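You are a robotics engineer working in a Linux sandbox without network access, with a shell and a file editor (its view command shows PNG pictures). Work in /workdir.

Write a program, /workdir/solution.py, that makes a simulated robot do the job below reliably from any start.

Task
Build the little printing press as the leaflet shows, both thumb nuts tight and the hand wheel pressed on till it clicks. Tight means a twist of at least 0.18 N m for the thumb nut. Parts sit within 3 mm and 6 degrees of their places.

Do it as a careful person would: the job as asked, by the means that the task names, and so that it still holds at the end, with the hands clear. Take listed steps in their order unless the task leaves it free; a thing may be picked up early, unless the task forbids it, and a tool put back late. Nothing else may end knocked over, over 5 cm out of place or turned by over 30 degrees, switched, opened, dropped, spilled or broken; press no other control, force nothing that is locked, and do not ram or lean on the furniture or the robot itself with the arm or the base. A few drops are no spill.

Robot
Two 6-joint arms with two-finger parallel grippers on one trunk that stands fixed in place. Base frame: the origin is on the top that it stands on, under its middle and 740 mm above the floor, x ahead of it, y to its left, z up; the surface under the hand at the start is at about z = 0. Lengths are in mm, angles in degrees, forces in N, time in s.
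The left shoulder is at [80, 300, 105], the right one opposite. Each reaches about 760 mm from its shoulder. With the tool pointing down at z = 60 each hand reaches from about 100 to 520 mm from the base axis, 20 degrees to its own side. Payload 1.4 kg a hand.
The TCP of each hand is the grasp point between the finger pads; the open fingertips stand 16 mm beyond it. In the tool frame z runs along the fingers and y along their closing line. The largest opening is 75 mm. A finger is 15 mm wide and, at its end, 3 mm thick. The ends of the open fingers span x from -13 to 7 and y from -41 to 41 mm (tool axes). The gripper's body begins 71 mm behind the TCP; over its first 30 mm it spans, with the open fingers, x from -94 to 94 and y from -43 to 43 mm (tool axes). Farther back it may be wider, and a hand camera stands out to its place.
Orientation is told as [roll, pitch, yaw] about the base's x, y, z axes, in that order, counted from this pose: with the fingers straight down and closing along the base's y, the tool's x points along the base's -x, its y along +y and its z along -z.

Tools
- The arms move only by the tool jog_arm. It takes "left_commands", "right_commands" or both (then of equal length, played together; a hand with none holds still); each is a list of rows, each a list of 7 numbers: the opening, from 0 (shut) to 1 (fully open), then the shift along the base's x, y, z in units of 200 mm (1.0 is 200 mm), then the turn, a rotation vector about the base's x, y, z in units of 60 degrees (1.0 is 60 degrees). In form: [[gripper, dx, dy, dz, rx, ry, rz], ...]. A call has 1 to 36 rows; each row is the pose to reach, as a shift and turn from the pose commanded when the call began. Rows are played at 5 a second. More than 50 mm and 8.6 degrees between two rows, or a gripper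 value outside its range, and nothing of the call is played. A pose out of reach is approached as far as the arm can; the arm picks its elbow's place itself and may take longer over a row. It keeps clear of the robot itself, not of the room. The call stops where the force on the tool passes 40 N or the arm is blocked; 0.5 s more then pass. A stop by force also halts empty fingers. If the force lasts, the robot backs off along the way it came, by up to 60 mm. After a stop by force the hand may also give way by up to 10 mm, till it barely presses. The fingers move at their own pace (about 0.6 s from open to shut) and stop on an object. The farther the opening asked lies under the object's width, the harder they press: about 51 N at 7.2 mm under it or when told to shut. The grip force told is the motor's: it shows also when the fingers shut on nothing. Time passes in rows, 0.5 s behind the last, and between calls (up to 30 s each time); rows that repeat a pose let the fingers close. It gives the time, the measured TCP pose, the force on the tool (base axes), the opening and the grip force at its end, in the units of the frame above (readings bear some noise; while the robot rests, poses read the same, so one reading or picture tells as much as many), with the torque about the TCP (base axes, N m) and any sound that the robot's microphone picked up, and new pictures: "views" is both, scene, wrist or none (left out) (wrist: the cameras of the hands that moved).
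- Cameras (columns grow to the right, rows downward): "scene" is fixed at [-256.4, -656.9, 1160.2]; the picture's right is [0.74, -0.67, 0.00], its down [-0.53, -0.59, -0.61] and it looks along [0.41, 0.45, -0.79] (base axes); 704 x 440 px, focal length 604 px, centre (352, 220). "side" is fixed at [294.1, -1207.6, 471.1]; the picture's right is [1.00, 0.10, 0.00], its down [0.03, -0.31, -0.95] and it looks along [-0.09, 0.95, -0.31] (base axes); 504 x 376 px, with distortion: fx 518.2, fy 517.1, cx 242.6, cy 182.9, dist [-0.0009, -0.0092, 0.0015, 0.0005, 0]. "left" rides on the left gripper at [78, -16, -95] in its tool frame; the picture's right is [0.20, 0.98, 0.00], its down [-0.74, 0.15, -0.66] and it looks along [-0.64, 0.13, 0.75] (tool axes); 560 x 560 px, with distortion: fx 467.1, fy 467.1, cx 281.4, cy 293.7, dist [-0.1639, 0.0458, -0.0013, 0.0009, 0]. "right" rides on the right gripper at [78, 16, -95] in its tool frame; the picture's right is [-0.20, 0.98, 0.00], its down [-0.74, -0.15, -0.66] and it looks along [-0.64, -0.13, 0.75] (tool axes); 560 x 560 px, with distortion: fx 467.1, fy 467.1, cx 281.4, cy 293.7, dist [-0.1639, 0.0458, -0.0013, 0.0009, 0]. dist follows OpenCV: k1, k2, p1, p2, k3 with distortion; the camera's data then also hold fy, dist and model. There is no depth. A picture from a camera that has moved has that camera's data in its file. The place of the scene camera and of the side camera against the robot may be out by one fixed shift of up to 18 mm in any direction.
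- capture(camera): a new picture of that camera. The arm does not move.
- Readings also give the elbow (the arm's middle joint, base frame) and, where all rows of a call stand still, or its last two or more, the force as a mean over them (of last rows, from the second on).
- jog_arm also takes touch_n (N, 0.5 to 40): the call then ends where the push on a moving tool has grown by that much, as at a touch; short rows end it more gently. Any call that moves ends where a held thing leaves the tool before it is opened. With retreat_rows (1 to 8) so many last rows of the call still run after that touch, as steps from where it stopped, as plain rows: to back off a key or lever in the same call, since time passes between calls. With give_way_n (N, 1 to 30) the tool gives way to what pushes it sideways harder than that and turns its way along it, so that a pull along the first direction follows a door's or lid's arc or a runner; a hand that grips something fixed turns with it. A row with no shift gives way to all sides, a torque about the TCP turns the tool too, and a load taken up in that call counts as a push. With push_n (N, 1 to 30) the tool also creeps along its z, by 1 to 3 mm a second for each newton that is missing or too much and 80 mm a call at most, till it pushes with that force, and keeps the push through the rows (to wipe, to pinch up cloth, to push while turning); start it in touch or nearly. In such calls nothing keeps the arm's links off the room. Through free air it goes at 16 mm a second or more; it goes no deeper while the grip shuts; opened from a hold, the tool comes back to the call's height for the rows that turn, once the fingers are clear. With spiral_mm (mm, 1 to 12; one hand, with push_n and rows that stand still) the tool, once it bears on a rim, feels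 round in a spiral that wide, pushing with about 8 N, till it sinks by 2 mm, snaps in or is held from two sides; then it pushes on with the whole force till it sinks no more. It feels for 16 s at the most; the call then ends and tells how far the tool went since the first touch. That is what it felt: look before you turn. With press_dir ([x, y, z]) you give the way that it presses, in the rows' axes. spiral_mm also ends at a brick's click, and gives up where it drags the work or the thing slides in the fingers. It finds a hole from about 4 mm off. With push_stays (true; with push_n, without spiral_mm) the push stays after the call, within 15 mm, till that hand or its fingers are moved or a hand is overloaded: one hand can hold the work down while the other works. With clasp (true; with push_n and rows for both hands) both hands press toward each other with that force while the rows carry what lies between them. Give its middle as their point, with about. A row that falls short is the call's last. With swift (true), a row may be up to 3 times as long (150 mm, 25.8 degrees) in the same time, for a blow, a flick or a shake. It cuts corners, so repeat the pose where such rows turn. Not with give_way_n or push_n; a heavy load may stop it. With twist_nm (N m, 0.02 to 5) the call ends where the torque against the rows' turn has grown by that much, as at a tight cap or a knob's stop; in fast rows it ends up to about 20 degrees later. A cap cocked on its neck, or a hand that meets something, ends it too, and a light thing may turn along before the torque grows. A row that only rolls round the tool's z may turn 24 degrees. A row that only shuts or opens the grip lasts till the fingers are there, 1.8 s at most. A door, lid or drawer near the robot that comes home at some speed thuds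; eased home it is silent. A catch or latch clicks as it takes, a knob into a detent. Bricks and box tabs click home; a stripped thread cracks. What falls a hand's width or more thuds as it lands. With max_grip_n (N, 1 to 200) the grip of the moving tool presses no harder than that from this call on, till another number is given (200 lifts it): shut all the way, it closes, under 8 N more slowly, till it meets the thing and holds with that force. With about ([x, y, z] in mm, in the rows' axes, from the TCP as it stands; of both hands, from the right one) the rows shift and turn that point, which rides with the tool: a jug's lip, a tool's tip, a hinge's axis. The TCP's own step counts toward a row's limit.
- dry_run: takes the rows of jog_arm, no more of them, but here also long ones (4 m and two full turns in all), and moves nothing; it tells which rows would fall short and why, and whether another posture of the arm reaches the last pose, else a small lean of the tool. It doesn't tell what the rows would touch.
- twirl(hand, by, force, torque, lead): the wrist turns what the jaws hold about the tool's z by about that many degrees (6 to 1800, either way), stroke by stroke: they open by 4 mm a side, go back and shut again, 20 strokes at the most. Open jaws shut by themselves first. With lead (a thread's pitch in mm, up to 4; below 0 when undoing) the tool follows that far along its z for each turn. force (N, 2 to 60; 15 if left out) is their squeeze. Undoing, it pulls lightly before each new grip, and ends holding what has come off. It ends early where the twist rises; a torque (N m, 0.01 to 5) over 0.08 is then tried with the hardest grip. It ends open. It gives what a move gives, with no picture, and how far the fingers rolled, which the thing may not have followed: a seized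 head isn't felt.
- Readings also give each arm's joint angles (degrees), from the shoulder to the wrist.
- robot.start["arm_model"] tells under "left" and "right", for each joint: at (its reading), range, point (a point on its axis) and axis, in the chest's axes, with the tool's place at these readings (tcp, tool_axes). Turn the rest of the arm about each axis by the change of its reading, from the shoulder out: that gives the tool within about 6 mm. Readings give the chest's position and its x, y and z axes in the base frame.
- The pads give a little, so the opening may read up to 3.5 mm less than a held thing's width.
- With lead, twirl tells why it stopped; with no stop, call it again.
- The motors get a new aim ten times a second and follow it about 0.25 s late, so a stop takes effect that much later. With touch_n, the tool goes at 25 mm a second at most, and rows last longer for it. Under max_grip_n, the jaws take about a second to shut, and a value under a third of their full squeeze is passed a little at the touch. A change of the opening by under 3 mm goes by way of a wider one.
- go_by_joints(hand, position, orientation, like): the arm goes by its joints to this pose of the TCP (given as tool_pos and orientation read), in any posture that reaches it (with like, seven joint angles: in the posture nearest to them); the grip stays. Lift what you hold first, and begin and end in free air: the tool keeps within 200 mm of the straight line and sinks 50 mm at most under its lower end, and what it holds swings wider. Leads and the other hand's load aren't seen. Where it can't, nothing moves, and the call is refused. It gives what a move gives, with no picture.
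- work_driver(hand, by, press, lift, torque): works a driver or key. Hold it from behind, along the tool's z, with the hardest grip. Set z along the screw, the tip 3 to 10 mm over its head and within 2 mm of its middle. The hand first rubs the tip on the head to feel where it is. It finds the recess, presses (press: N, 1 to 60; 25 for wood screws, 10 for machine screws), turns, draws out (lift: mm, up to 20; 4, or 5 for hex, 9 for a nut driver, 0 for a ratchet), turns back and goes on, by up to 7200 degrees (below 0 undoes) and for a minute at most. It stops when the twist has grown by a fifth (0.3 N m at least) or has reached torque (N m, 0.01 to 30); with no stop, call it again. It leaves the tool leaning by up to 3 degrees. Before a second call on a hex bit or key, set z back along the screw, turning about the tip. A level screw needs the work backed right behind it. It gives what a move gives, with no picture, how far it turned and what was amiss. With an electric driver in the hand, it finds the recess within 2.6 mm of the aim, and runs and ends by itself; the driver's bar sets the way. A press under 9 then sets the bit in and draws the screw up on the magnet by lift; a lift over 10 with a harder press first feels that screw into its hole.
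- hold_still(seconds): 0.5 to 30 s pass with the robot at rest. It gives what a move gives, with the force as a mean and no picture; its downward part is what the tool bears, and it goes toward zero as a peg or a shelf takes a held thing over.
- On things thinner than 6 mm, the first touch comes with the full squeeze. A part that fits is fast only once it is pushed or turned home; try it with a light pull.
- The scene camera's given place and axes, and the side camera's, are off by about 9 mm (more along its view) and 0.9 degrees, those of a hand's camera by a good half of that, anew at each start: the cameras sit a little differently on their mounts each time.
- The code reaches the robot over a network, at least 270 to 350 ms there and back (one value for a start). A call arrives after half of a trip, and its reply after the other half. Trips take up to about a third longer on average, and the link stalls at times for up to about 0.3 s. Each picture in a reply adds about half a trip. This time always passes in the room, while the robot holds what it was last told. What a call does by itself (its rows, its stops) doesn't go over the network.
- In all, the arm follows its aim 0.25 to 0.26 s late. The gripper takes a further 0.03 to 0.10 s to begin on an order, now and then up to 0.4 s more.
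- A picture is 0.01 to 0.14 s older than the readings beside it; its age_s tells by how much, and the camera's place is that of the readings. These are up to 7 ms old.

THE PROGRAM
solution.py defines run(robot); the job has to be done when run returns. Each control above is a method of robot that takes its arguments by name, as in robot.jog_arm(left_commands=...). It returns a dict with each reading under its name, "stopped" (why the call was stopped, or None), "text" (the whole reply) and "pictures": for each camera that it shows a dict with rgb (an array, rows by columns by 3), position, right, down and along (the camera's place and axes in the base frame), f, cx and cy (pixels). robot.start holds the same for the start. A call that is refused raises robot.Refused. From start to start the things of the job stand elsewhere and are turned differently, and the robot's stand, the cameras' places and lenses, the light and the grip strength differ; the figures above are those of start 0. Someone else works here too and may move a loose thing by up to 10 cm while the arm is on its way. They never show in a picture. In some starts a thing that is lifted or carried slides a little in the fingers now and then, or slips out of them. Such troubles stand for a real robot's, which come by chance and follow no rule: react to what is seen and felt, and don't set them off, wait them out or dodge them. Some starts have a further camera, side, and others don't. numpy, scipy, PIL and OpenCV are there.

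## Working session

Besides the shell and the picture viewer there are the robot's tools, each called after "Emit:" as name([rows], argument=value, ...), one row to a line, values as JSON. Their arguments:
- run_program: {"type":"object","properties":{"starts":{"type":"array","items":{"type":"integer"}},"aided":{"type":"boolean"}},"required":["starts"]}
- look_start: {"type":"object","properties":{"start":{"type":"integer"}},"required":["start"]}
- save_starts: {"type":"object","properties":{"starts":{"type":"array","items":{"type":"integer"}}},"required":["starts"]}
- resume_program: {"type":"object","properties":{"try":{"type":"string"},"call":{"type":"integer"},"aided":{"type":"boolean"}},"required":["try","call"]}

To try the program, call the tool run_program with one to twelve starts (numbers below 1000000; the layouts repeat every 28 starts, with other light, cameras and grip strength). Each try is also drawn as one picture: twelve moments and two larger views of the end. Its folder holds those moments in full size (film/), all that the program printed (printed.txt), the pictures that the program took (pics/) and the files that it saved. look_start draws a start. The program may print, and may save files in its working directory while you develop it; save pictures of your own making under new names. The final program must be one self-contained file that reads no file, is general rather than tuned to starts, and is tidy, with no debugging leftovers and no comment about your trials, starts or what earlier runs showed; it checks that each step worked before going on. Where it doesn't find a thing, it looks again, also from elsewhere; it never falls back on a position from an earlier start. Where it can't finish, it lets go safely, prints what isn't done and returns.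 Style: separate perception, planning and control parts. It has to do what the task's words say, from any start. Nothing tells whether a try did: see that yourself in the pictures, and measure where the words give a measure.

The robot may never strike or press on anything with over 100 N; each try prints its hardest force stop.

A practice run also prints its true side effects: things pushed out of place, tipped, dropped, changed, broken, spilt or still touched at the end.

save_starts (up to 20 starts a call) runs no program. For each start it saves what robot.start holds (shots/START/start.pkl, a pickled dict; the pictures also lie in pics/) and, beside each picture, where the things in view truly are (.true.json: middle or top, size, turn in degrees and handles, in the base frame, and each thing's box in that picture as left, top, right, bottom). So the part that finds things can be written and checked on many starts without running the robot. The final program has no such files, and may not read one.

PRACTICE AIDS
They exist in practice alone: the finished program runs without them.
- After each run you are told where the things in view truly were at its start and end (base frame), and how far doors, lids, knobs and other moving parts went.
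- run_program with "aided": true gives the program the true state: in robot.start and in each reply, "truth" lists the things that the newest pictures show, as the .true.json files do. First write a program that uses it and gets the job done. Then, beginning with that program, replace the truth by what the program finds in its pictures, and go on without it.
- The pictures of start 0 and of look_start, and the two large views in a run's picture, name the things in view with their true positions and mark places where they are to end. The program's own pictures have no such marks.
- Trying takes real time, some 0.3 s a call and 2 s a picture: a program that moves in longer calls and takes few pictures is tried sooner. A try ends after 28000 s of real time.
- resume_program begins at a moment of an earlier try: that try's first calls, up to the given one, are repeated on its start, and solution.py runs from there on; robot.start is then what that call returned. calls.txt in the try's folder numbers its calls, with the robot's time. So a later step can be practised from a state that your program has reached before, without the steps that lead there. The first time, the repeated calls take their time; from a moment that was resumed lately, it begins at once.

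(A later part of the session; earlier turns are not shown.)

```bash
cd /workdir; cat tmp/dev.py tmp/full.py; grep -n "steel" runs/026_start73/dev.txt | head; 
```

```text
"""Development harness: recording proxy, checkpoints, truth seeding."""
import sys,pickle,time,copyreg,os,traceback; sys.path.insert(0,'/workdir/tmp')
import lib
from tru import *
KINDS={k.name:k for k in STOCK}
def get_kind(n): return KINDS[n]
copyreg.pickle(Kind,lambda k:(get_kind,(k.name,)))
SHAPES={k.name:k.shape for k in STOCK}; SHAPES.update(mast=MAST,palm=PALM,back=HAND_BACK,foot=ARM_FOOT)
for d,n in ((FINGERS,'f'),(FINGERTIPS,'t'),(FINGER_ROOTS,'r'),(ARM_LINKS,'l')):
    for k,v in d.items(): SHAPES[n+str(k)]=v
SID={id(v):k for k,v in SHAPES.items()}
class Pk(pickle.Pickler):
    def persistent_id(s,o):
        if isinstance(o,Rec): return 'robot'
        if isinstance(o,Shape): return SID.get(id(o))
class Un(pickle.Unpickler):
    robot=None
    def persistent_load(s,k): return s.robot if k=='robot' else SHAPES[k]
def _ss(s,d):
    s.__dict__.update(d); s.middle=(s.low+s.high)/2; s.radius=float(np.linalg.norm(s.corners-s.middle,axis=1).max())
Shape.__setstate__=_ss
def dump(o,fn):
    with open(fn,'wb') as f: Pk(f).dump(o)
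def undump(fn,robot=None):
    with open(fn,'rb') as f: u=Un(f); u.robot=robot; return u.load()
class Rec:
    def __init__(s,r): s.r=r; s.start=r.start; s.Refused=r.Refused; s.n=0; s.log=[]; s.truth=r.start.get('truth'); s.last=None
    def __getattr__(s,name):
        f=getattr(s.r,name)
        def call(**k):
            s.n+=1
            if time.time()-T0>LIMIT[0] and not (name=='capture' and k.get('camera')=='scene'): raise TimeoutError('dev limit')
            rep=f(**k); s.last=rep
            if 'truth' in rep: s.truth=rep['truth']
            s.log.append((s.n,name,k,{a:b for a,b in rep.items() if a!='pictures'}))
            return rep
        return call
T0=time.time(); LIMIT=[5000]
def say(*a):
    with open('dev.txt','a') as f: print('[%d %.0f/%.0fs]'%(R.n if R else 0,time.process_time(),time.time()-T0),*a,file=f)
R=None; PICS=[]
def hook_pictures():
    place=Arm.place
    def place2(s,p):
        place(s,p)
        if not hasattr(p,'num'): p.num=len(PICS); p.hand=s.hand; p.call=R.n; p.truth=R.truth; PICS.append(None); keep.append(p)
    Arm.place=place2
keep=[]
def flush():
    os.makedirs('P',exist_ok=True)
    while keep:
        p=keep.pop(0); d=dict(p.__dict__); d['rgb']=cv2.imencode('.png',p.rgb)[1]; d['blocked']=cv2.imencode('.png',p.blocked.astype(np.uint8))[1]
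        dump(d,'P/%03d.pkl'%p.num)
def folder(run,start=None):
    import glob
    return glob.glob('/workdir/runs/%03d_start%s'%(run,'*' if start is None else start))[0]
def getpic(run,n,start=None):
    d=undump(folder(run,start)+'/P/%03d.pkl'%n); p=Picture.__new__(Picture); p.__dict__.update(d)
    p.rgb=cv2.imdecode(d['rgb'],1); p.blocked=cv2.imdecode(d['blocked'],0)>0; return p
def begin(robot):
    global R
    R=Rec(robot); hook_pictures(); return R
def finish():
    flush(); pickle.dump(R.log,open('log.pkl','wb'))
def checkpoint(b,name):
    flush(); dump((b,R.n,len(PICS)),'ck_%s.pkl'%name); say('CK',name,'call',R.n)
def restore(run,name):
    b,R.n,n=undump(folder(run,int(os.getcwd().split('start')[-1]))+'/ck_%s.pkl'%name,R); PICS.extend([None]*n); return b
def truth_to_world(cal,st):
    B=board_pose(st['truth'])@shift(15.3,0,0)
    t=read_pose(st,cal.hand); d=cal.tool(backward(cal.hand,t))[:3,3]-apply(inverse(B),t[:3,3])
    return shift(*np.round(d[:2]/50)*50)@inverse(B)
def err(b,thing,tr=None):
    """error of a thing against the newest truth (in the thing's true axes)"""
    ts=[t for t in truth_things(tr or R.truth,b.W) if t.kind is thing.kind]
    if not ts: return None
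    t=min(ts,key=lambda t:np.linalg.norm(t.middle-thing.middle))
    return np.r_[thing.middle-t.middle,gap(thing.kind.nearest(thing.pose,t.pose),t.pose)[1]].round(1)
def seeded(b):
    b.W=truth_to_world(b.arms[0].calibration,R.start); n=int(os.getcwd().split('start')[-1])%28
    tr=pickle.load(open('/workdir/tmp/T.pkl','rb'))[n]; seed(b.scene,tr,b.W)
lib.note=lambda *a: say(' ',*[round(x,2) if isinstance(x,float) else x for x in a])
lib.describe=rel
lib.print=lambda *a: say('PRINT',*a)
def _sb(s,*a): say('  !!',*a)
Setback.__init__=_sb
def seat_err(b,th):
    f=[t for t in truth_things(R.truth) if t.kind is FRAME]; ts=[t for t in truth_things(R.truth) if t.kind is th.kind]
    if not f or not ts: return None
    return min(((apply(inverse(f[0].pose),t.middle)-apply(th.seat,th.kind.middle)).round(1) for t in ts),key=np.linalg.norm)
def relocate(b,th):
    for _ in range(3):
        if b.locate(th): return True
        ts=[t for t in truth_things(R.truth,b.W) if t.kind is th.kind]
        say('reseed'); 
        if ts: th.pose=min(ts,key=lambda t:np.linalg.norm(t.middle-th.middle)).pose
    return False
"""Instrumented full run."""
from dev import *
import dev,resource
def frame_table(tr):
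    T=truth_things(tr); f=[t for t in T if t.kind is FRAME]
    if not f: return 'no frame in truth'
    out=[]
    for t,raw in zip(T,[t for t in tr if t['name'] in NAMES]):
        if t.kind is FRAME: continue
        l=inverse(f[0].pose)@t.pose
        if t.kind is BLACK: l=l@shift(10)@shift(-10)
        mid=apply(inverse(f[0].pose),raw['centre'])
        s=min(t.kind.seats,key=lambda s:np.linalg.norm(mid-apply(s,t.kind.middle))); d=mid-apply(s,t.kind.middle)
        yaw=0 if t.kind is NUT else wrap(heading(l),180)
        out.append('%s%s/%.0f/%s'%(t.kind.name[:5],d.round(1).tolist(),yaw,raw.get('tilt')) if np.linalg.norm(d)<40 else t.kind.name[:5]+':loose')
    return ' '.join(out).replace(', ',',')
def instrument():
    ts=Builder.take_stock
    def take_stock(b):
        if b.scene.things: return
        ts(b); R=dev.R; b.done=[]
        if R.truth:
            b.W=truth_to_world(b.arms[0].calibration,R.start); tr=pickle.load(open('/workdir/tmp/T.pkl','rb'))[int(os.getcwd().split('start')[-1])%28]
            say('STOCK',' '.join('%s%s'%(t.kind.name[:5],err(b,t,tr) if t.lying else 'MISSING') for t in b.scene.things))
        checkpoint(b,'stock')
    Builder.take_stock=take_stock
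    bi=Builder.build_in
    def build_in(b,th):
        if th in b.done: return
        name=th.kind.name.split()[0]+str(sum(t.kind is th.kind for t in b.done)); say('BEGIN',name)
        bi(b,th); b.done.append(th)
        say('DONE',name,dev.R.truth and seat_err(b,th),'rss',resource.getrusage(0).ru_maxrss//1024); checkpoint(b,name)
    Builder.build_in=build_in
    lk=Workplace.look
    def look(b,arm):
        if len(keep)>8: flush()
        p=lk(b,arm); p_last[0]=p.num; return p
    Workplace.look=look
    lib.note=lambda *a: say(' p%d'%p_last[0],*[round(x,2) if isinstance(x,float) else x.round(1) if isinstance(x,np.ndarray) else x for x in a])
p_last=[0]
def full(robot,resume=None):
    R=begin(robot); instrument()
    try:
        b=restore(*resume) if resume else Builder(R)
        b.build()
    except Exception: say('CRASH',traceback.format_exc())
    try:
        R.capture(camera='scene'); say('END',R.truth and frame_table(R.truth))
    except Exception: say('CRASH',traceback.format_exc())
    finish()
20:[65 58/306s]  p0 spot [ 422. -408.   16.] 0 [('steel roller', np.float64(0.0))]
21:[65 59/310s]  p0 spot [ 362. -388.   16.] 0 [('steel roller', np.float64(0.0))]
22:[65 61/315s]  p0 spot [454. 216.  16.] 0 [('steel roller', np.float64(0.34))]
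23:[65 62/319s]  p0 spot [ 410. -364.   16.] 0 [('steel roller', np.float64(0.0))]
24:[65 63/323s]  p0 spot [ 466. -392.   16.] 0 [('steel roller', np.float64(0.13))]
25:[65 64/327s]  p0 spot [242. 420.  16.] 0 [('steel roller', np.float64(0.66))]
37:[70 81/400s] STOCK frame[ 0.6  0.  -0.2  0.1] bridg[ 0.2 -0.4  0.3  0.2] felt [0.4 0.4 1.  2.1] hand [-0.1  0.   0.4  0.4] thumb[0.6 0.8 0.2 1. ] thumb[ 0.3  0.9 -0.1  2.2] brass[ 1.1  0.4 -0.3  0.7] brass[ 0.1  0.4 -0.5  0.6] bed[ 1.7  0.5 -0.4  7.1] black[-0.   0.8 -0.2  0.4] steel[ 0.6  0.2 -0.1  0.4] white[ 0.7  0.2 -0.1  0.6] white[ 0.6 -0.4 -0.1  0.6]
73:[145 106/619s] BEGIN steel0
74:[151 107/634s]  p48 examine steel roller 2 0.63 390 [ 0.   0.7 -0.7 -0.8  3.7 -0. ]
81:[180 117/694s]  p53 examine steel roller 2 0.51 363 [ -1.8  -3.7  -3.8 -10.5   3.8   0.6]
```

```bash
cd /workdir; sed -n '73,200p' runs/026_start73/dev.txt | cut -c1-220
```

```text
[145 106/619s] BEGIN steel0
[151 107/634s]  p48 examine steel roller 2 0.63 390 [ 0.   0.7 -0.7 -0.8  3.7 -0. ]
[151 109/636s]  p48 plan ['l tcp[248. 399.  30.] lean7 w32 q[ 25.   4. 124.  61.  -1. -59.] g[ 1.  0. -9.]', 'l tcp[329. 356.  31.] lean0 w32 q[ -1.  16. 108.  58.   2.  35.] g[ 1.  0. -9.]', 'l tcp[327. 357.  28.] lean2
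[154 109/643s]  p49 pregrasp 0.7 213 [-0.1  0.1  0.4  1.1  0.  -0.2]
[161 109/651s]  p49 closed 31.4 32 [-0.7  0.1 -1.2  0.2  0.1 -0. ]
[164 110/656s]  p50 in hand 0.64 168 [-0.2  0.  -1.7 -0.2  0.8 -0.3] 31.4
[164 110/656s]  p50 plan ['l tcp[329. 356.  29.] lean1 w32 q[ -1.  16. 109.  57.   3.  36.] g[ 2. -0. -7.]', 'l tcp[327. 357.  28.] lean23 w32 q[  7.  -0. 127.  37.  17.  41.] g[-4.  0.  6.]', 'l tcp[325. 204.  53.] lean
[166 111/663s]  p51 in hand 0.65 167 [-0.  -0.1 -0.2 -0.1  0.5 -0.1] 31.4
[180 117/694s]  p53 examine steel roller 2 0.51 363 [ -1.8  -3.7  -3.8 -10.5   3.8   0.6]
[182 125/711s]  p54 examine steel roller 3 0.58 574 [ -1.2  -2.6  -1.2 133.9 -77.1   0.7]
[182 125/711s]  p54 plan ['l tcp[328. 355.  28.] lean22 w32 q[  6.   0. 127.  37.  16.  40.] g[-4.  0.  6.]', 'l tcp[325. 204.  53.] lean22 w32 q[-21.   7. 113.  55.  24.  73.] g[-4.  0.  6.]']
[185 125/721s]  p55 pregrasp 0.69 195 [ 0.1 -0.2  0.3  0.4  0.6  0.1]
[190 126/726s]  p55 closed 30.9 32 [ 0.1  0.5 -0.7 -0.1  0.1  0.1]
[193 126/732s]  p56 in hand 0.63 167 [-1.1 -0.2 -0.2  0.1 -0.3  0. ] 30.9
[193 126/732s]  p56 plan ['l tcp[325. 205.  52.] lean22 w32 q[-21.   7. 113.  55.  24.  73.] g[-5.  0.  5.]']
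[195 127/742s]  p57 in hand 0.75 167 [ 0.3  0.  -0.1  0.  -0.3  0. ] 30.9
[195 127/742s]  p57 frame 0.71 340 [-0.  -0.1 -0.4 -0.1  0.   0.1]
[199 127/749s]  p58 in hand 0.75 167 [-0. -0.  0.  0. -0.  0.] 30.9
[199 127/750s]  p58 frame 0.7 337 [-0.1  0.  -0.3  0.   0.   0.1]
[205 128/760s]  p59 in hand 0.74 95 [-0.   0.  -0.1 -0.1 -0.  -0. ] 30.9
[205 128/760s]  p59 frame 0.66 432 [ 0.   0.2  0.1  0.1  0.  -0.1]
[207 128/766s]  p59 tap [-0. -0.  0.] 2.0 -0.7 [0.2 0.1 0. ]
[213 129/776s]  p59 tap [-0.6 -0.2  0. ] 2.0 -1.1 [0.6 0.3 0. ]
[217 129/786s]  p59 tap [-0.6 -0.2  0. ] 2.0 -1.4 [-0.4  1.4  0. ]
[221 130/794s]  p59 tap [-0.6 -0.2  0. ] 2.0 -1.4 [-0.7  0.6  0. ]
[225 130/801s]  p60 in hand 0.72 93 [-0.  -0.  -0.1 -0.   0.2 -0.1] 30.9
[225 130/801s]  p60 frame 0.66 435 [ 0.   0.1  0.1  0.1  0.  -0.2]
[230 131/810s]  p60 tap [-0.3 -0.6  0. ] 2.0 -0.6 [1.  0.5 0. ]
[236 131/822s]  p60 tap [-0.3 -0.6  0. ] 2.0 -1.2 [ 0.6 -0.7  0. ]
[239 131/830s]  p60 tap [-0.5 -0.5  0. ] 2.0 -0.8 [0.3 1.  0. ]
[243 132/839s]  p60 tap [-0.5 -0.5  0. ] 2.0 -0.8 [0.3 0.7 0. ]
[245 132/843s]  p61 in hand 0.71 93 [ 0.2 -0.1 -0.4  0.   0.1 -0. ] 30.9
[245 132/843s]  p61 frame 0.66 421 [ 0.1  0.1  0.1  0.1  0.  -0.1]
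[248 133/851s]  p61 tap [-0.5 -0.5  0. ] 2.0 -1.1 [0.1 0.1 0. ]
[251 133/860s]  p61 tap [-0.6 -0.6  0. ] 2.0 -1.3 [-0.5  0.2  0. ]
[253 133/867s]  p61 tap [-0.5 -0.8  0. ] 2.0 -0.9 [-0.1  0.5  0. ]
[255 134/874s]  p61 tap [-0.5 -0.8  0. ] 2.0 -0.7 [0.2 0.8 0. ]
[258 134/879s]  p62 in hand 0.69 93 [ 0.1 -0.1 -0.4  0.1 -0.   0. ] 30.9
[258 134/879s]  p62 frame 0.66 418 [ 0.1  0.1  0.1  0.1  0.1 -0.1]
[264 135/891s]  p62 tap [-0.5 -0.8  0. ] 2.0 -0.5 [ 0.2 -0.5  0. ]
[267 135/899s]  p62 tap [-0.8 -0.6  0. ] 2.0 -0.4 [-0.  -0.7  0. ]
[273 136/910s]  p62 tap [-0.9 -0.6  0. ] 2.0 -0.7 [-1.3  0.6  0. ]
[276 136/918s]  p62 tap [-0.9 -0.6  0. ] 2.0 -0.3 [-1.   0.3  0. ]
[279 136/923s]  p63 in hand 0.71 93 [ 0.   0.   0.1  0.   0.1 -0.1] 30.9
[279 136/923s]  p63 frame 0.66 421 [ 0.1  0.   0.1  0.1  0.  -0.1]
[284 137/933s]  p63 tap [-0.9 -0.8  0. ] 2.0 -1.3 [-0.8  0.   0. ]
[286 137/940s]  p63 tap [-0.8 -0.9  0. ] 2.0 -1.1 [-0.7 -0.5  0. ]
[290 138/949s]  p63 tap [ 1.3 -0.3  0. ] 2.0 0.8 [2.5 0.6 0. ]
[292 138/954s]  p63 tap [ 1.3 -0.3  0. ] 2.0 0.8 [1.9 0.7 0. ]
[298 138/962s]  p64 in hand 0.7 93 [ 0.1 -0.  -0.1  0.1 -0.1 -0. ] 30.9
[298 138/962s]  p64 frame 0.66 418 [ 0.1  0.1  0.1  0.1  0.  -0.1]
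[298 138/962s]   !! the steel roller does not go in
[300 138/968s]  p64 pull 2.79
[301 139/970s] PRINT Setback with the steel roller: the steel roller does not go in.
[307 140/987s]  p66 examine frame 2 0.73 1632 [-0.2 -0.1 -0.2 -0.   0.  -0. ]
[307 140/988s]  p66 plan ['l tcp[326. 204.  51.] lean22 w32 q[-21.   7. 113.  55.  24.  73.] g[-4.  0.  5.]']
[310 141/1002s]  p67 in hand 0.75 167 [-0.3  0.2  0.7 -0.  -0.4 -0. ] 30.9
[310 141/1002s]  p67 frame 0.71 341 [ 0.2 -0.2 -0.2 -0.1  0.   0.1]
[312 141/1006s]  p68 in hand 0.74 166 [-0.  -0.   0.1  0.  -0.1  0. ] 30.9
[312 142/1006s]  p68 frame 0.7 344 [ 0.1  0.  -0.1  0.   0.   0.2]
[317 142/1016s]  p69 in hand 0.73 93 [ 0.  -0.  -0.1 -0.   0.1 -0.1] 30.9
[317 142/1016s]  p69 frame 0.67 423 [ 0.2  0.1  0.3  0.1  0.  -0.1]
[323 143/1026s]  p69 tap [-0. -0.  0.] 2.0 -0.3 [0.6 0.8 0. ]
[328 143/1036s]  p69 tap [-0.  -0.2  0. ] 2.0 -0.4 [0.5 0.4 0. ]
[330 144/1043s]  p69 tap [-0.3 -0.2  0. ] 2.0 -0.7 [0.5 0.4 0. ]
[332 144/1050s]  p69 tap [-0.3 -0.3  0. ] 2.0 -0.4 [0.5 0.5 0. ]
[334 144/1054s]  p70 in hand 0.72 93 [-0.  0. -0. -0.  0. -0.] 30.9
[334 145/1054s]  p70 frame 0.68 427 [ 0.3  0.1  0.3  0.1  0.  -0.1]
[338 145/1063s]  p70 tap [-0.3 -0.3  0. ] 2.0 -0.9 [0.7 0.3 0. ]
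[344 145/1075s]  p70 tap [-0.3 -0.3  0. ] 2.0 -1.0 [-0.3  0.2  0. ]
[349 146/1086s]  p70 tap [-0.  -0.6  0. ] 2.0 -0.1 [ 1.1 -0.2  0. ]
[351 146/1093s]  p70 tap [-0.2 -0.6  0. ] 2.0 -0.5 [1.  0.3 0. ]
[354 147/1098s]  p71 in hand 0.71 93 [-0.1  0.   0.2  0.  -0.1 -0. ] 30.9
[354 147/1098s]  p71 frame 0.65 432 [ 0.3  0.   0.3  0.   0.  -0.1]
[358 147/1106s]  p71 tap [-0.2 -0.6  0. ] 2.0 -1.2 [0.1 0.8 0. ]
[362 147/1115s]  p71 tap [-0.2 -0.6  0. ] 2.0 -1.3 [0.1 0.7 0. ]
[365 148/1123s]  p71 tap [-0.2 -0.6  0. ] 2.0 -1.4 [0.  0.1 0. ]
[367 148/1129s]  p71 tap [-0.2 -0.8  0. ] 2.0 -0.8 [0.1 0.5 0. ]
[370 149/1135s]  p72 in hand 0.73 94 [ 0.2 -0.  -0.2 -0.   0.  -0. ] 30.9
[370 149/1135s]  p72 frame 0.65 430 [ 0.3  0.   0.3  0.   0.  -0.1]
[373 149/1142s]  p72 tap [-0.2 -0.8  0. ] 2.0 -1.5 [ 1.4 -1.1  0. ]
[379 150/1155s]  p72 tap [-0.2 -0.8  0. ] 2.0 -0.8 [ 0.3 -0.2  0. ]
[381 150/1162s]  p72 tap [-0.5 -0.8  0. ] 2.0 -0.8 [ 0.5 -0.2  0. ]
[384 151/1170s]  p72 tap [-0.5 -0.8  0. ] 2.0 -0.8 [0.9 0.8 0. ]
[388 151/1176s]  p73 in hand 0.75 94 [-0.1  0.1  0.2 -0.  -0.1  0. ] 30.9
[388 151/1176s]  p73 frame 0.67 426 [ 0.3 -0.1  0.2  0.1  0.  -0.1]
[394 151/1186s]  p73 tap [-0.5 -0.8  0. ] 2.0 -1.4 [-0.9 -0.5  0. ]
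[400 152/1198s]  p73 tap [-0.  -1.1  0. ] 2.0 -0.5 [ 1.1 -1.1  0. ]
[404 152/1206s]  p73 tap [-0.2 -1.1  0. ] 2.0 -0.5 [ 0.7 -0.3  0. ]
[410 153/1218s]  p73 tap [-0.2 -1.1  0. ] 2.0 0.1 [1.2 1.6 0. ]
[414 154/1225s]  p74 in hand 0.72 94 [ 0.   0.  -0.1 -0.   0.2 -0. ] 30.9
[414 154/1225s]  p74 frame 0.67 425 [ 0.3 -0.   0.3  0.1  0.  -0.1]
[414 154/1225s]   !! the steel roller does not go in
[416 154/1229s]  p74 pull 1.46
[417 154/1232s] PRINT Setback with the steel roller: the steel roller does not go in.
[423 155/1250s]  p76 examine frame 2 0.73 1647 [ 0.1 -0.2 -0.   0.   0.   0. ]
[423 155/1250s]  p76 plan ['l tcp[325. 204.  52.] lean22 w32 q[-21.   7. 113.  55.  24.  73.] g[-4.  0.  5.]']
[426 156/1265s]  p77 in hand 0.75 167 [ 0.2 -0.  -0.1  0.  -0.1  0. ] 30.9
[426 156/1265s]  p77 frame 0.72 349 [ 0.2 -0.2 -0.3 -0.1  0.   0.1]
[431 157/1272s]  p78 in hand 0.73 167 [-0.1 -0.   0.1  0.   0.1 -0. ] 30.9
[431 157/1273s]  p78 frame 0.7 334 [ 0.1  0.1 -0.   0.1  0.   0.1]
[434 157/1280s]  p79 in hand 0.72 94 [-0.1 -0.1 -0.4  0.  -0.1  0.1] 30.9
[434 157/1280s]  p79 frame 0.66 424 [ 0.2  0.1  0.3  0.1  0.  -0.1]
[440 158/1292s]  p79 tap [-0. -0.  0.] 2.0 0.1 [0.8 2.4 0. ]
[445 158/1302s]  p79 tap [-0. -0.  0.] 2.0 -0.6 [0.5 0.3 0. ]
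[448 158/1309s]  p79 tap [-0.3 -0.2  0. ] 2.0 -0.3 [0.5 1.1 0. ]
[450 159/1315s]  p79 tap [-0.3 -0.2  0. ] 2.0 -0.5 [0.3 0.5 0. ]
[452 159/1320s]  p80 in hand 0.69 91 [ 0.2  0.1 -0.  -0.   0.2 -0.1] 30.9
[452 159/1320s]  p80 frame 0.65 424 [ 0.2  0.1  0.3  0.1 -0.  -0.1]
[458 160/1331s]  p80 tap [-0.3 -0.3  0. ] 2.0 -0.9 [-0.8  0.4  0. ]
[464 160/1341s]  p80 tap [-0.2 -0.5  0. ] 2.0 0.2 [0.7 0.7 0. ]
[466 161/1348s]  p80 tap [-0.2 -0.5  0. ] 2.0 0.5 [1.  0.3 0. ]
[472 161/1359s]  p80 tap [-0.2 -0.5  0. ] 2.0 -0.4 [ 1.4 -0.6  0. ]
[478 162/1368s]  p81 in hand 0.68 93 [-0.1  0.   0.1  0.   0.  -0. ] 30.9
[478 162/1368s]  p81 frame 0.65 427 [ 0.2 -0.   0.3  0.1  0.  -0.1]
[481 162/1375s]  p81 tap [-0.2 -0.5  0. ] 2.0 -0.8 [1.  0.1 0. ]
[485 162/1383s]  p81 tap [-0.2 -0.5  0. ] 2.0 -0.2 [0.  0.7 0. ]
[487 163/1389s]  p81 tap [-0.2 -0.5  0. ] 2.0 -0.4 [-0.   0.2  0. ]
[489 163/1395s]  p81 tap [-0.2 -0.6  0. ] 2.0 -0.4 [0.4 1.  0. ]
[491 163/1399s]  p82 in hand 0.71 94 [ 0.   0.   0.1 -0.  -0.1  0. ] 30.9
[491 163/1399s]  p82 frame 0.66 423 [ 0.2  0.   0.3  0.1 -0.  -0.1]
[494 164/1406s]  p82 tap [-0.2 -0.6  0. ] 2.0 -1.1 [1.  0.5 0. ]
[497 164/1413s]  p82 tap [-0.2 -0.6  0. ] 2.0 -1.2 [-0.2  0.3  0. ]
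[500 164/1421s]  p82 tap [-0.  -0.8  0. ] 2.0 -0.7 [ 0.  -0.1  0. ]
[502 165/1427s]  p82 tap [-0.2 -0.9  0. ] 2.0 -1.1 [ 0.1 -0.2  0. ]
[504 166/1432s]  p83 in hand 0.71 94 [ 0.  -0.  -0.2  0.   0.   0. ] 30.9
[504 166/1432s]  p83 frame 0.66 424 [ 0.2 -0.   0.3  0.1  0.  -0.1]
[507 166/1438s]  p83 tap [-0.6 -0.8  0. ] 2.0 -0.9 [ 0.3 -0.3  0. ]
```

```bash
cd /workdir; cat tmp/vz.py | head -60; cat tmp/tru.py; for s in 68 69 70 71 72 74 75; do echo "== $s"; awk '/BEGIN steel0/,/DONE steel0/' runs/026_start$s/dev.txt | grep -E "tap|plan|release|!!" | head -14 | cut -c1-200; done
```

```text
import sys,pickle,time; sys.path.insert(0,'/workdir/tmp')
from lib import *
np.set_printoptions(precision=2,suppress=True,linewidth=200)
def load(run): return pickle.load(open(f'/workdir/tmp/P_{run}.pkl','rb'))
def bright(im,g=0.6): return (255*(im/255.)**g).astype(np.uint8)
def view(p,centre,half_mm=None,size=500,items=(),half=None,flip=True,g=0.6,px=None):
    u,v=p.project(np.array(centre,float)) if px is None else px
    if half is None: half=half_mm*467/np.linalg.norm(np.array(centre)-p.pose[:3,3])
    s=size/2/half*(-1 if flip else 1)
    M=np.array([[s,0,size/2-s*u],[0,s,size/2-s*v]])
    im=cv2.warpAffine(bright(p.rgb,g),M,(size,size),flags=cv2.INTER_CUBIC)
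    for shape,t in items:
        o=outline(shape,t,p)
        for (a,b),c in zip(o.pixels@M[:,:2].T+M[:,2],o.contour):
            cv2.circle(im,(int(a*16),int(b*16)),14,(255,0,255) if c else (0,255,0),-1,cv2.LINE_AA,4)
    return im
def sheet(ims,cols,fn='/workdir/tmp/a.png'):
    ims=list(ims)
    while len(ims)%cols: ims.append(np.zeros_like(ims[0]))
    cv2.imwrite(fn,np.vstack([np.hstack(ims[i:i+cols]) for i in range(0,len(ims),cols)])[:,:,::-1])
def label(im,t): cv2.putText(im,str(t),(4,16),cv2.FONT_HERSHEY_SIMPLEX,.5,(255,255,0),1,cv2.LINE_AA); return im
import sys,pickle,time; sys.path.insert(0,'/workdir/tmp')
from lib import *
np.set_printoptions(precision=2,suppress=True,linewidth=200)
NAMES={'press frame':FRAME,'brass lower bearing':BRASS,'white upper bearing':WHITE,'steel roller':STEEL,'black rubber roller':BLACK,'press bed':BED,'red felt pad':PAD,'teal top bridge':BRIDGE,'thumb nut':NUT,'red hand wheel':WHEEL}
OFF={FRAME:shift(z=-67),BRASS:shift(z=-11.6),WHITE:shift(z=-20),NUT:shift(z=-8),STEEL:turn(Z,90),BLACK:turn(Z,90)@shift(-10),BRIDGE:shift(z=-4),PAD:shift(z=-2),BED:shift(z=-11),WHEEL:turn(Z,-90)@shift(-12.5)}
def truth_things(tr,W=np.eye(4)):
    return [Thing(NAMES[t['name']],W@shift(*t['centre'])@turn(Z,t['yaw'])@OFF[NAMES[t['name']]]) for t in tr if t['name'] in NAMES]
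def board_pose(tr):
    b=[t for t in tr if t['name']=='grey work board'][0]; return shift(*b['centre'][:2],0)@turn(Z,b['yaw']+90)
def seed(scene,tr,W):
    scene.things=truth_things(tr,W); B=W@board_pose(tr); c=B[:2,3]
    scene.board=np.array([c-(270,460),c+(270,460)])
    scene.fixtures=[(MAST,W),(LEAFLET,B@shift(66,0,6))]
    scene.rests=[(t.kind,t.pose) for t in scene.things if t.kind in (STEEL,BLACK,PAD,BRIDGE,WHEEL,BED)]
    scene.wood=np.array([apply(B,(x,y,0))[:2] for x in (-102,22) for y in range(325,400,4)])
    wall=max(645,apply(board_pose(tr),[(-270,460,0),(270,460,0)])[:,1].max()+72); right=min([scene.board[0,1]-95]+[t.middle[1]-120 for t in scene.things])
    scene.bounds=[(block((-10,400),1200,(0,900)),shift(scene.board[1,0])),(block(900,(-15,400),(0,900)),W@shift(y=wall)),(block((130,900),(-600,0),(0,130)),shift(y=right))]
class FakeRobot:
    def __init__(s,n): s.start=pickle.load(open(f'/workdir/shots/{n}/start.pkl','rb'))
def fake(n):
    r=FakeRobot(n); arms=[Arm(r,h) for h in SIDES]; arms[0].other,arms[1].other=arms[1],arms[0]
    tr=pickle.load(open('/workdir/tmp/T.pkl','rb'))[n]; B=board_pose(tr); W=turn(Z,-heading(B))
    for a in arms:
        foot=arm_base(a.hand); a.calibration.values[:2]=(apply(W,foot)-foot)[:2]; a.calibration.values[5]=-heading(B); a.q=a.rest=a.parking
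    sc=Scene(); seed(sc,tr,W); return arms,sc
def rel(h):
    t=h.tool; return f"{h.arm.hand[0]} tcp{t[:3,3].round()} lean{angle_between(t[:3,2],-Z):.0f} w{h.grasp.width} q{np.degrees(h.arm.calibration.joints(t)).round()} g{h.grasp.tool[:3,3].round()}"
== 68
[163 104/623s]  p53 plan ['l tcp[297. 350.  29.] lean23 w32 q[ 16.  -1. 127.  62.  21. 103.] g[0. 0. 8.]', 'l tcp[240. 191.  55.] lean23 w32 q[-39. -20. 136.  51. -19. -61.] g[0. 0. 8.]']
[175 105/650s]  p55 plan ['l tcp[241. 191.  53.] lean22 w32 q[-39. -19. 137.  51. -19. -61.] g[ 1. -0.  6.]']
[188 107/681s]  p58 tap [-0. -0.  0.] 1.5 1.6 [-0.1  0.   0. ]
[192 107/692s]  p58 tap [ 0.6 -0.2  0. ] 1.5 1.7 [0.2 0.2 0. ]
[197 108/705s]  p58 tap [ 0.1 -0.8  0. ] 1.5 1.9 [0.1 0.6 0. ]
[202 108/718s]  p58 tap [ 0.1 -0.8  0. ] 1.5 1.6 [-0.5  0.8  0. ]
[208 109/727s]  p59 tap [ 0.1 -0.8  0. ] 1.5 1.2 [-0.2 -1.2  0. ]
[213 109/737s]  p59 tap [ 0.6 -0.6  0. ] 1.5 1.0 [-0.1  2.   0. ]
[217 110/746s]  p59 tap [ 0.6 -0.6  0. ] 1.5 1.6 [-0.3 -0.   0. ]
[221 110/755s]  p59 tap [ 0.6 -0.6  0. ] 1.5 1.8 [-0.3  0.2  0. ]
[229 111/772s]  p60 tap [ 0.6 -0.6  0. ] 1.5 1.0 [-0.3 -0.1  0. ]
[233 111/781s]  p60 tap [ 0.7 -0.5  0. ] 1.5 1.7 [-0.1 -0.2  0. ]
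[237 111/790s]  p60 tap [ 0.7 -0.5  0. ] 1.5 1.3 [0.1 1.  0. ]
[242 112/803s]  p60 tap [ 0.7 -0.5  0. ] 1.5 1.5 [0.7 0.2 0. ]
== 69
== 70
[154 93/593s]  p50 plan ['l tcp[246. 347.  30.] lean16 w32 q[ 10. -18. 139.  49. -18. -75.] g[-4.  0.  8.]', 'l tcp[382. 200.  55.] lean21 w32 q[-27.   6. 115.  34.  -6.  40.] g[-4.  0.  8.]']
[165 94/614s]  p52 plan ['l tcp[382. 200.  52.] lean22 w32 q[-26.   5. 116.  33.  -5.  41.] g[-3. -1.  6.]']
[179 96/647s]  p55 tap [-0. -0.  0.] 3.0 -6.9 [-0. -0.  0.]
[180 96/649s]  p55 release 13.64 [-0.5 -0.4  0. ]
== 71
[174 114/672s]  p57 plan ['l tcp[297. 397.  30.] lean15 w32 q[ 24.  -4. 129.  52. -13. -67.] g[-4.  0.  8.]', 'l tcp[428. 195.  55.] lean21 w32 q[-17.   8. 113.  44.  16.  85.] g[-4.  0.  8.]']
[185 115/695s]  p59 plan ['l tcp[429. 195.  54.] lean21 w32 q[-17.   8. 113.  44.  16.  85.] g[-4.  0.  8.]']
[201 117/733s]  p62 tap [-0. -0.  0.] 3.2 -6.9 [-0.1  0.   0. ]
[202 117/736s]  p62 release 14.24 [-0. -0.  0.]
== 72
[428 364/1558s]  p169 plan ['l tcp[247. 398.  30.] lean8 w32 q[ 28.   1. 125.  58.  -6. -63.] g[-2.  0.  9.]', 'l tcp[335.   2.  31.] lean8 w32 q[-48.  36.  78.  65.   8.  40.] g[-2.  0.  9.]', 'r tcp
[442 366/1575s]  p171 plan ['l tcp[335.   2.  30.] lean8 w32 q[-48.  36.  78.  64.   9.  40.] g[-2. -0.  8.]', 'r tcp[335.  -4.  30.] lean15 w32 q[ 47.  24.  96.  46. -12. -39.] g[-4.  0.  8.]', 'r tc
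[460 379/1626s]  p175 plan ['r tcp[334.  -4.  30.] lean15 w32 q[ 47.  23.  97.  45. -12. -39.] g[-4.  0.  8.]', 'r tcp[170. 191.  55.] lean21 w32 q[77. 37. 72. 51. 10. 81.] g[-4.  0.  8.]']
[470 380/1640s]  p177 plan ['r tcp[170. 191.  55.] lean21 w32 q[77. 37. 72. 52.  9. 81.] g[-4. -0.  9.]']
[483 382/1662s]  p180 tap [-0. -0.  0.] 4.6 -9.4 [ 0.6 -2.2  0. ]
[484 382/1663s]  p180 release 12.21 [ 0.4 -1.6  0. ]
== 74
[152 108/603s]  p48 plan ['l tcp[297. 250.  30.] lean22 w32 q[ -4.  -5. 130.  56.  23.  86.] g[0. 0. 8.]', 'l tcp[375.  50.  54.] lean22 w32 q[-36.  20.  97.  52.  20.  52.] g[0. 0. 8.]']
[164 109/630s]  p50 plan ['l tcp[375.  51.  54.] lean22 w32 q[-36.  20.  97.  52.  19.  51.] g[-0. -0.  8.]']
[177 111/653s]  p53 tap [-0. -0.  0.] 2.8 -1.0 [1.7 0.8 0. ]
[182 111/663s]  p53 tap [-0. -0.  0.] 2.8 -0.9 [ 2.1 -0.2  0. ]
[187 112/674s]  p53 tap [-0. -0.  0.] 2.8 -2.3 [-0.1  0.3  0. ]
[193 112/687s]  p53 tap [ 0.3 -0.5  0. ] 2.8 -1.2 [ 0.1 -0.2  0. ]
[198 113/700s]  p54 tap [-0.8 -0.3  0. ] 2.7 -1.8 [-0.7  0.   0. ]
[203 113/707s]  p54 tap [0.7 0.3 0. ] 2.7 -0.1 [3.4 1.2 0. ]
[209 114/716s]  p54 tap [0.7 0.3 0. ] 2.8 -0.6 [2.  0.7 0. ]
[212 114/724s]  p54 tap [0.7 0.3 0. ] 2.8 -0.6 [1.7 1.4 0. ]
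[222 115/741s]  p55 tap [0.7 0.3 0. ] 2.8 0.2 [ 2.2 -0.5  0. ]
[227 115/753s]  p55 tap [0.7 0.3 0. ] 2.7 1.5 [2.7 1.3 0. ]
[233 116/764s]  p55 tap [0.7 0.3 0. ] 2.8 -0.4 [2.  0.1 0. ]
[239 116/776s]  p55 tap [0.7 0.3 0. ] 2.8 0.7 [2.  0.7 0. ]
== 75
[145 91/565s]   !! the left arm stopped: left hand out of reach, approached as far as the arm can
[146 91/566s]   !! the left arm stopped: left hand out of reach, approached as far as the arm can
[147 91/568s]   !! the left arm stopped: left hand out of reach, approached as far as the arm can
[149 93/573s]  p49 plan ['l tcp[246. 399.  30.] lean4 w32 q[ 39.  -9. 135.  52.   1. -48.] g[ 1.  0. -9.]', 'l tcp[324. 291.  31.] lean0 w32 q[-11.   7. 120.  55.  -0.  52.] g[ 1.  0. -9.]', 'l tcp[32
[159 94/592s]  p51 plan ['l tcp[324. 291.  30.] lean1 w32 q[-10.   6. 121.  54.   0.  53.] g[ 1. -0. -8.]', 'l tcp[323. 293.  28.] lean23 w32 q[  2.  -5. 131.  43.  19.  63.] g[-4.  0.  6.]', 'l tcp[3
[173 96/624s]  p54 plan ['l tcp[323. 292.  27.] lean22 w32 q[  1.  -5. 132.  43.  19.  63.] g[-4.  0.  6.]', 'l tcp[389.  82.  52.] lean22 w32 q[-38.  20.  96.  50. -18. -49.] g[-4.  0.  6.]']
[184 97/645s]  p56 plan ['l tcp[388.  82.  51.] lean22 w32 q[-38.  20.  96.  50. -18. -49.] g[-4.  0.  5.]']
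[201 99/676s]  p59 tap [-0. -0.  0.] 2.9 -2.4 [ 0.4 -0.2  0. ]
[204 99/685s]  p59 tap [-0.3  0.3  0. ] 2.9 -2.0 [-0.1 -0.1  0. ]
[206 100/694s]  p59 tap [-0.2  0.7  0. ] 2.9 -2.2 [ 0.3 -0.3  0. ]
[208 100/701s]  p59 tap [-0.2  0.7  0. ] 2.9 -2.1 [ 0.4 -0.3  0. ]
[213 101/714s]  p60 tap [-0.2  0.7  0. ] 2.9 -2.3 [ 0.3 -0.9  0. ]
[219 101/722s]  p60 tap [-0.2  0.7  0. ] 2.9 -2.2 [-0.1  0.   0. ]
[222 102/728s]  p60 tap [-0.   0.9  0. ] 2.9 -2.0 [0.6 0.3 0. ]
```

```bash
cd /workdir; cat src/p60_clearance.py; sed -n 1,140p src/p65_grasps.py
```

```text
# =============================================================================
# PLANNING: clearance, paths and viewpoints
# =============================================================================

FAR = 30.0
STUD_RADIUS = 3.0
ARM_GUARD = 25.0        # the robot itself keeps its arms this far apart


class Obstacles:
    """Placed shapes to keep clear of, with the ground under them if a scene is given."""

    def __init__(self, pieces, scene=None):
        self.scene, self.pieces = scene, [(shape, inverse(t)) for shape, t in pieces]
        corners = [apply(t, shape.corners) for shape, t in pieces]
        self.low = np.array([c.min(0) for c in corners]).reshape(-1, 3)
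        self.high = np.array([c.max(0) for c in corners]).reshape(-1, 3)

    def from_points(self, points, limit=FAR):
        """The least distance of the points from any obstacle, up to a limit."""
        low, high = points.min(0), points.max(0)
        if self.scene is not None and low[2] < limit + BOARD_TOP:
            beside = np.maximum(-self.scene.inside_board(points), points[:, 2] - BOARD_TOP)
            limit = min(limit, low[2], beside.min())
        for k in np.flatnonzero(np.maximum(self.low - high, low - self.high).max(1) < max(limit, 0)):
            shape, into = self.pieces[k]
            local = apply(into, points)
            local = local[np.maximum(shape.low - local, local - shape.high).max(1) < max(limit, 0)]
            if len(local):
                limit = min(limit, shape.distances(local).min())
        return float(limit)

    def from_pieces(self, pieces, limit=FAR):
        """The same for placed shapes; one with a coarse skin keeps a little more distance."""
        for shape, t in pieces:
            slack, middle = max(0.0, 0.6 * shape.grain - STUD_RADIUS), t[:3, :3] @ shape.middle + t[:3, 3]
            reach = shape.radius + max(limit + slack, 0)
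            if (np.maximum(self.low - middle, middle - self.high).max(1) < reach).any() or middle[2] < reach + BOARD_TOP:
                limit = self.from_points(apply(t, shape.skin), limit + slack) - slack
        return limit

    def hide(self, eye, points):
        hidden = np.zeros(len(points), bool)
        for shape, into in self.pieces:
            hidden |= shape.hides(apply(into, eye), apply(into, points), 0.0)
        return hidden


def arm_pieces(arm, q):
    """The placed shapes of a whole arm."""
    links = arm.calibration.links(q)
    pieces = [(ARM_LINKS[k], links[k]) for k in ARM_LINKS]
    pieces += hand_pieces(links[-1] @ pose(TCP_OFFSET), arm.opening, arm.carried)
    return pieces + [(ARM_FOOT, arm.calibration.base @ pose(arm_base(arm.hand)))]


class Room:
    """What one arm has to keep clear of: the scene, the other arm and its own shoulder."""

    def __init__(self, arm, scene, without=(), other_q=None):
        self.arm = arm
        own_foot = (ARM_FOOT, arm.calibration.base @ pose(arm_base(arm.hand)))
        self.opaque = Obstacles(scene.obstacles(without) + [own_foot])
        self.obstacles = Obstacles(scene.obstacles(without) + scene.bounds + [own_foot], scene)
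        self.other_arm = Obstacles(arm_pieces(arm.other, arm.other.q if other_q is None else other_q))

    def hides(self, eye, points):
        return self.opaque.hide(eye, points) | self.other_arm.hide(eye, points)

    def clearance(self, q, opening, load=None, limit=FAR):
        """The least distance of the arm, its hand and a load from anything."""
        if joint_margin(q) < 0.5:
            return -FAR
        links = self.arm.calibration.links(q)
        pieces = hand_pieces(links[-1] @ pose(TCP_OFFSET), opening, load)
        balls = np.vstack([apply(links[k], ARM_BALLS[k]) for k in ARM_BALLS])
        for obstacles, guard in ((self.obstacles, 0.0), (self.other_arm, ARM_GUARD)):
            limit = obstacles.from_points(balls, limit + guard + ARM_BALL_RADIUS) - ARM_BALL_RADIUS
            limit = obstacles.from_pieces(pieces, limit) - guard
        return Obstacles([(ARM_LINKS[1], links[1])]).from_pieces(pieces, limit)

    def passable(self, path, opening, load, margin):
        """Whether a path keeps the margin, or near its ends as much of it as they have."""
        ends = [self.clearance(q, opening, load, margin) for q in (path[0], path[-1])]
        steps, lengths = resample(self.arm.hand, path, 14.0)
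        for k in np.argsort(np.abs(np.arange(len(steps)) % 4 - 1.5), kind="stable"):
            needed = min(margin, ends[0] - 1 + 0.2 * lengths[k], ends[1] - 1 + 0.2 * (lengths[-1] - lengths[k]))
            if self.clearance(steps[k], opening, load, margin) < needed:
                return False
        return True


def sweep(hand, a, b):
    """Roughly how far the farthest point of the hand travels between two postures."""
    distance, angle = gap(forward(hand, a), forward(hand, b))
    return distance + 2.2 * angle


def resample(hand, path, stride):
    """Postures along a path, about a stride apart, and the way covered up to each."""
    steps, lengths = [path[0]], [0.0]
    for a, b in zip(path, path[1:]):
        length = sweep(hand, a, (a + b) / 2) + sweep(hand, (a + b) / 2, b)
        count = int(length / stride) + 1
        steps += [a + (b - a) * k / count for k in range(1, count + 1)]
        lengths += list(lengths[-1] + length * np.arange(1, count + 1) / count)
    return np.array(steps), np.array(lengths)


def within_limits(q, margin=4.0):
    return np.clip(q, JOINT_LIMITS[0] + np.radians(margin), JOINT_LIMITS[1] - np.radians(margin))


def raised(hand, q, height):
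    """The posture with the tool lifted to a height; it leans and draws in as far as it has to."""
    tool = forward(hand, q)
    inward = np.r_[unit((arm_base(hand) - tool[:3, 3])[:2]), 0]
    for draw in range(0, 300, 25):
        higher = backward(hand, pose(max(0.0, height - tool[2, 3]) * Z + draw * inward) @ tool)
        if not np.isnan(higher).any() and joint_margin(within_limits(higher)) > 1:
            return within_limits(higher)
    return q


def within_reach(arm, tool):
    """The posture for a tool pose; the tool leans outward about its TCP if the wrist demands it."""
    axis = unit(np.cross(tool[:3, 3] - arm_base(arm.hand), Z))
    leans = [displaced(tool, np.r_[0, 0, 0, np.radians(lean) * axis]) for lean in range(0, 30, 2)]
    postures = map(arm.calibration.joints, leans)
    return next((q for q in postures if joint_margin(q) > 2), within_limits(arm.calibration.joints(tool), 1.0))


def plan_path(room, start, goal, opening, load=None):
    """Postures that lead from start to goal without touching anything, or None."""
    if np.isnan(goal).any():
        return None
    hand, rng = room.arm.hand, np.random.default_rng(0)

    @lru_cache(maxsize=None)
    def path(k):
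        if k < 6:
            ends, z = [start, goal] * (k > 0), (0, 120, 170, 210, 260, 320)[k]
        else:
            ends, z = [start, within_limits((start + goal) / 2 + rng.normal(0, 0.3, 6)), goal], rng.uniform(150, 300)
        return [start] + [raised(hand, q, z) for q in ends] + [goal]

    options = ((path(k), margin) for margin, count in ((22, 6), (12, 16), (5, 50)) for k in range(count))
    return next((way for way, margin in options if room.passable(way, opening, load, margin)), None)


def reach_cost(arm, tools):
    """For many tool poses at once: inf out of reach, else the more the nearer a joint is to its limit."""
    margin = joint_margin(arm.calibration.joints(tools))
    into = inverse(arm.calibration.base)
    for corner in ((85, 0, -100), (-80, 0, -85)):
        points = apply(into, tools[..., :3, :3] @ corner + tools[..., :3, 3])
        cramped = np.linalg.norm(points[..., :2] - arm_base(arm.hand)[:2], axis=-1) < 65
        margin = np.where(cramped, -1.0, margin)
    return np.where(margin > 2.5, 5 / np.maximum(margin, 2.5), np.inf)


def shifted(tools, vectors):
    """Many poses, each moved by a vector."""
    moved = np.array(tools)
    moved[..., :3, 3] += vectors
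    return moved


@lru_cache(maxsize=None)
def tool_orientations():
    leans = [np.eye(3)] + [turn(apply(turn(Z, a), X), lean)[:3, :3]
                           for lean in (12, 25, 38, 52) for a in range(0, 360, 30)]
    return np.array([lean @ turn(Z, yaw)[:3, :3] @ TOOL_DOWN for lean in leans for yaw in range(0, 360, 15)])


def plan_views(room, point, distances, direction=Z, shun=(), lowest=0.0, see=None):
    """Postures, the best first, from which the hand's camera shows a point clear of the fingers.

    The camera should lie toward direction from the point and away from the directions in shun;
    the TCP stays above lowest; most of the points in see must be in plain sight.
    """
    arm, mount = room.arm, room.arm.calibration.mount
    rotations = np.tile(tool_orientations(), (len(distances), 1, 1))
    ranges = np.repeat(distances, len(tool_orientations()))
    toward_camera = -rotations @ mount[:3, :3] @ unit((0, -0.24, 1))
    tools = np.tile(np.eye(4), (len(rotations), 1, 1))
    tools[:, :3, :3], tools[:, :3, 3] = rotations, point + toward_camera * ranges[:, None] - rotations @ mount[:3, 3]
    postures = arm.calibration.joints(tools)
    cost = reach_cost(arm, tools) + 6 * (1 - toward_camera @ unit(direction)) + 2.5 * np.abs(np.log(ranges / distances[0]))
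    cost += 0.25 * np.nan_to_num(np.abs(postures - arm.q).sum(1))
    for earlier in shun:
        cost += 4 * np.exp((toward_camera @ unit(earlier) - 1) / 0.12)
    cost[(tools[:, 2, 3] < lowest) | (toward_camera[:, 2] < 0.3)] = np.inf
    for k in np.argsort(cost)[:min(400, np.isfinite(cost).sum())]:
        if see is None or room.hides(apply(tools[k], mount[:3, 3]), see).mean() < 0.3:
            if room.clearance(postures[k], MAX_OPENING, arm.carried, 16) > 15:
                yield postures[k], float(cost[k])
# =============================================================================
# PLANNING: grasps, and the way of a part from where it lies to its seat
# =============================================================================

FINGERTIP = np.array([-1.3, 0.0, 16.0])
LET_GO = 5.0            # how much the fingers open to let go
HOVER = 6.0             # distance before the close fit at which a part is lined up
APPROACH = 19.0         # height over that place at which the way to a seat begins
BACK_OFF = 40.0         # length of the straight way to a grasp
FIRST_STROKE = 40.0     # degrees that a nut is turned before it is first let go
TURNING_OPENING = 45.0
SPARE_DROP = 3.0
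FALL = 6.0              # how far a flat part may fall where the fingertips reach below it
RELAY_COST = 8.0
HEAD_START = 1.6        # by how much a handling that has been checked is preferred


@dataclass(eq=False)
class Grasp:
    """The tool's pose in a part's frame, and the width between the pads."""
    tool: np.ndarray
    width: float
    cost: float = 0.0
    skew: bool = False


@lru_cache(maxsize=None)
def grasps_of(kind):
    """All different grasps of a kind of part."""
    part, grasps, seen = Obstacles([(kind.shape, np.eye(4))]), [], np.zeros((1, 4, 4))
    for grip in kind.grips:
        for lead, roll, pitch in itertools.product(grip.leads, (0, 180), np.arange(0, 360, 7.5)):
            tool = (pose(grip.point, swing(Y, grip.across)) @ turn(Z, roll) @ turn(Y, pitch)
                    @ shift(*(lead * Z - FINGERTIP)))
            if np.abs(seen - tool).max((1, 2)).min() > 0.02:
                seen = np.vstack([seen, kind.symmetries @ tool])
                if part.from_pieces(hand_pieces(tool, grip.width + LET_GO), 3) > 1.0:
                    grasps.append(Grasp(tool, grip.width, grip.cost + 0.1 * grip.leads.index(lead), grip.skew))
    return grasps


def awkwardness(tools):
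    """A cost for a tool that leans, above all about its x."""
    return 2.5 * (1 + tools[..., 2, 2]) + 25 * tools[..., 2, 1] ** 2


def lowest_point(tools, opening):
    corners = np.vstack([apply(t, shape.corners) for shape, t in hand_pieces(np.eye(4), opening)])
    return (tools[..., 2, :3] @ corners.T).min(-1) + tools[..., 2, 3]


class SeatTable:
    """How near to a seat each pose of the tool can bring a part. All poses are in the frame's axes."""

    def __init__(self, kind, seat, filled):
        self.kind, self.seat, self.known = kind, seat, {}
        self.obstacles = Obstacles([(FRAME.shape, np.eye(4)), (TABLE, np.eye(4))] + [(k.shape, t) for k, t in filled])

    def release(self, tool, width):
        """The least distance from the seat that the hand can reach, and its clearance up to there."""
        key = (tool.round(1).tobytes(), width)
            kind, least, self.known[key] = self.kind, 8.0, (np.inf, 0.0)
            highest = kind.drop + SPARE_DROP
            near = np.arange(highest, -0.1, -1.0 if highest < 20 else -3.0)
            for height in np.r_[np.arange(highest + 12, kind.entry + 2 * HOVER, 12), near]:
                pieces = hand_pieces(pose(height * kind.way_out) @ tool, width + LET_GO)
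                least = self.obstacles.from_pieces(pieces, least)
                if least < 0.5 or (height < kind.drop and least < min(2.5, self.known[key][1] - 0.3)):
                    break
                if height <= highest:
                    self.known[key] = (float(height), least)

    def widest(self, tool, width):
        """The opening with which to let go and draw back."""
        height = self.release(tool, width)[0]
        roomy = (w for w in (width + 9, width + 4) if self.release(tool, w)[0] <= height and self.release(tool, w)[1] > 2.5)
        return min(next(roomy, width) + LET_GO, MAX_OPENING)

    def cost(self, tool, width, held):
        """A part that is held already may be fitted with less to spare than one that is yet to be taken."""
        height, clearance = self.release(tool, width)
        if clearance < (0.5 if held else 1.5) or height > self.kind.drop + SPARE_DROP * held:
            return np.inf
        return 1.5 * height / self.kind.drop + 4 / max(clearance, 1.0)


@dataclass(eq=False)
class Handling:
    """An arm at a part, to take it or to leave it; at a seat, with that seat's table."""
    arm: "Arm"
    grasp: Grasp
    part: np.ndarray
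    table: SeatTable = None

    @property
    def tool(self):
        return self.part @ self.grasp.tool


def finished_press(scene):
    return [(kind.shape, scene.frame.pose @ seat) for kind in dict.fromkeys(STOCK) for seat in kind.seats]


def free_places(scene, thing, up, step=5.0):
    """Level poses at which a part can be set down with room around it: between the arms and before each."""
    kind, points = thing.kind, ground_points((110, -420), (520, 620), step)

    def distance_from(marked):
        return ndimage.distance_transform_edt(np.pad(~marked, 1))[1:-1, 1:-1] * step

    def ground_plan(pieces):
        marked = np.zeros(points.shape[:2], np.uint8)
        for shape, t in pieces:
            cells = (apply(t, shape.corners) - points[0, 0])[:, 1::-1] / step
            cv2.fillConvexPoly(marked, cv2.convexHull(cells.round().astype(np.int32)), 1)
        return marked > 0

    inside = scene.inside_board(points)
    room = distance_from(ground_plan(scene.obstacles([thing]) + scene.bounds + finished_press(scene)))
    edge = distance_from((np.abs(inside) < step) | (inside < (-120 if kind.round_about is not X else 0)))
    strips = ground_plan([(k.shape, t) for k, t in scene.rests]) | scene.on_wood(points)
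    uneven = distance_from(strips) < 12
    merits = np.minimum(room, 55) - 20 * (inside < 0) - 25 * uneven
    merits[(room < 12) | (edge < 6) | (uneven & kind.small)] = -1000
    places = []
    for yaw in range(0, 360, 30):
        footprint = np.zeros((45, 45), np.uint8)
        cells = apply(turn(Z, yaw) @ kind.standing(up), kind.shape.corners)[:, 1::-1] / step + 22
        cv2.fillConvexPoly(footprint, cv2.convexHull(cells.round().astype(np.int32)), 1)
        worst = cv2.erode(merits.astype(np.float32), footprint)
        for centre in ((270, 0), (270, 250), (270, -250)):
            merit = worst - 0.15 * np.linalg.norm(points[..., :2] - centre, axis=-1)
            for _ in range(2):
                spot = points[np.unravel_index(np.argmax(merit), merit.shape)]
                if merit.max() > -500:
                    places.append(shift(*spot[:2], scene.ground(spot)) @ turn(Z, yaw))
                merit[np.linalg.norm(points - spot, axis=-1) < 70] = -1000
    return np.unique(np.reshape(places, (-1, 4, 4)), axis=0)
```

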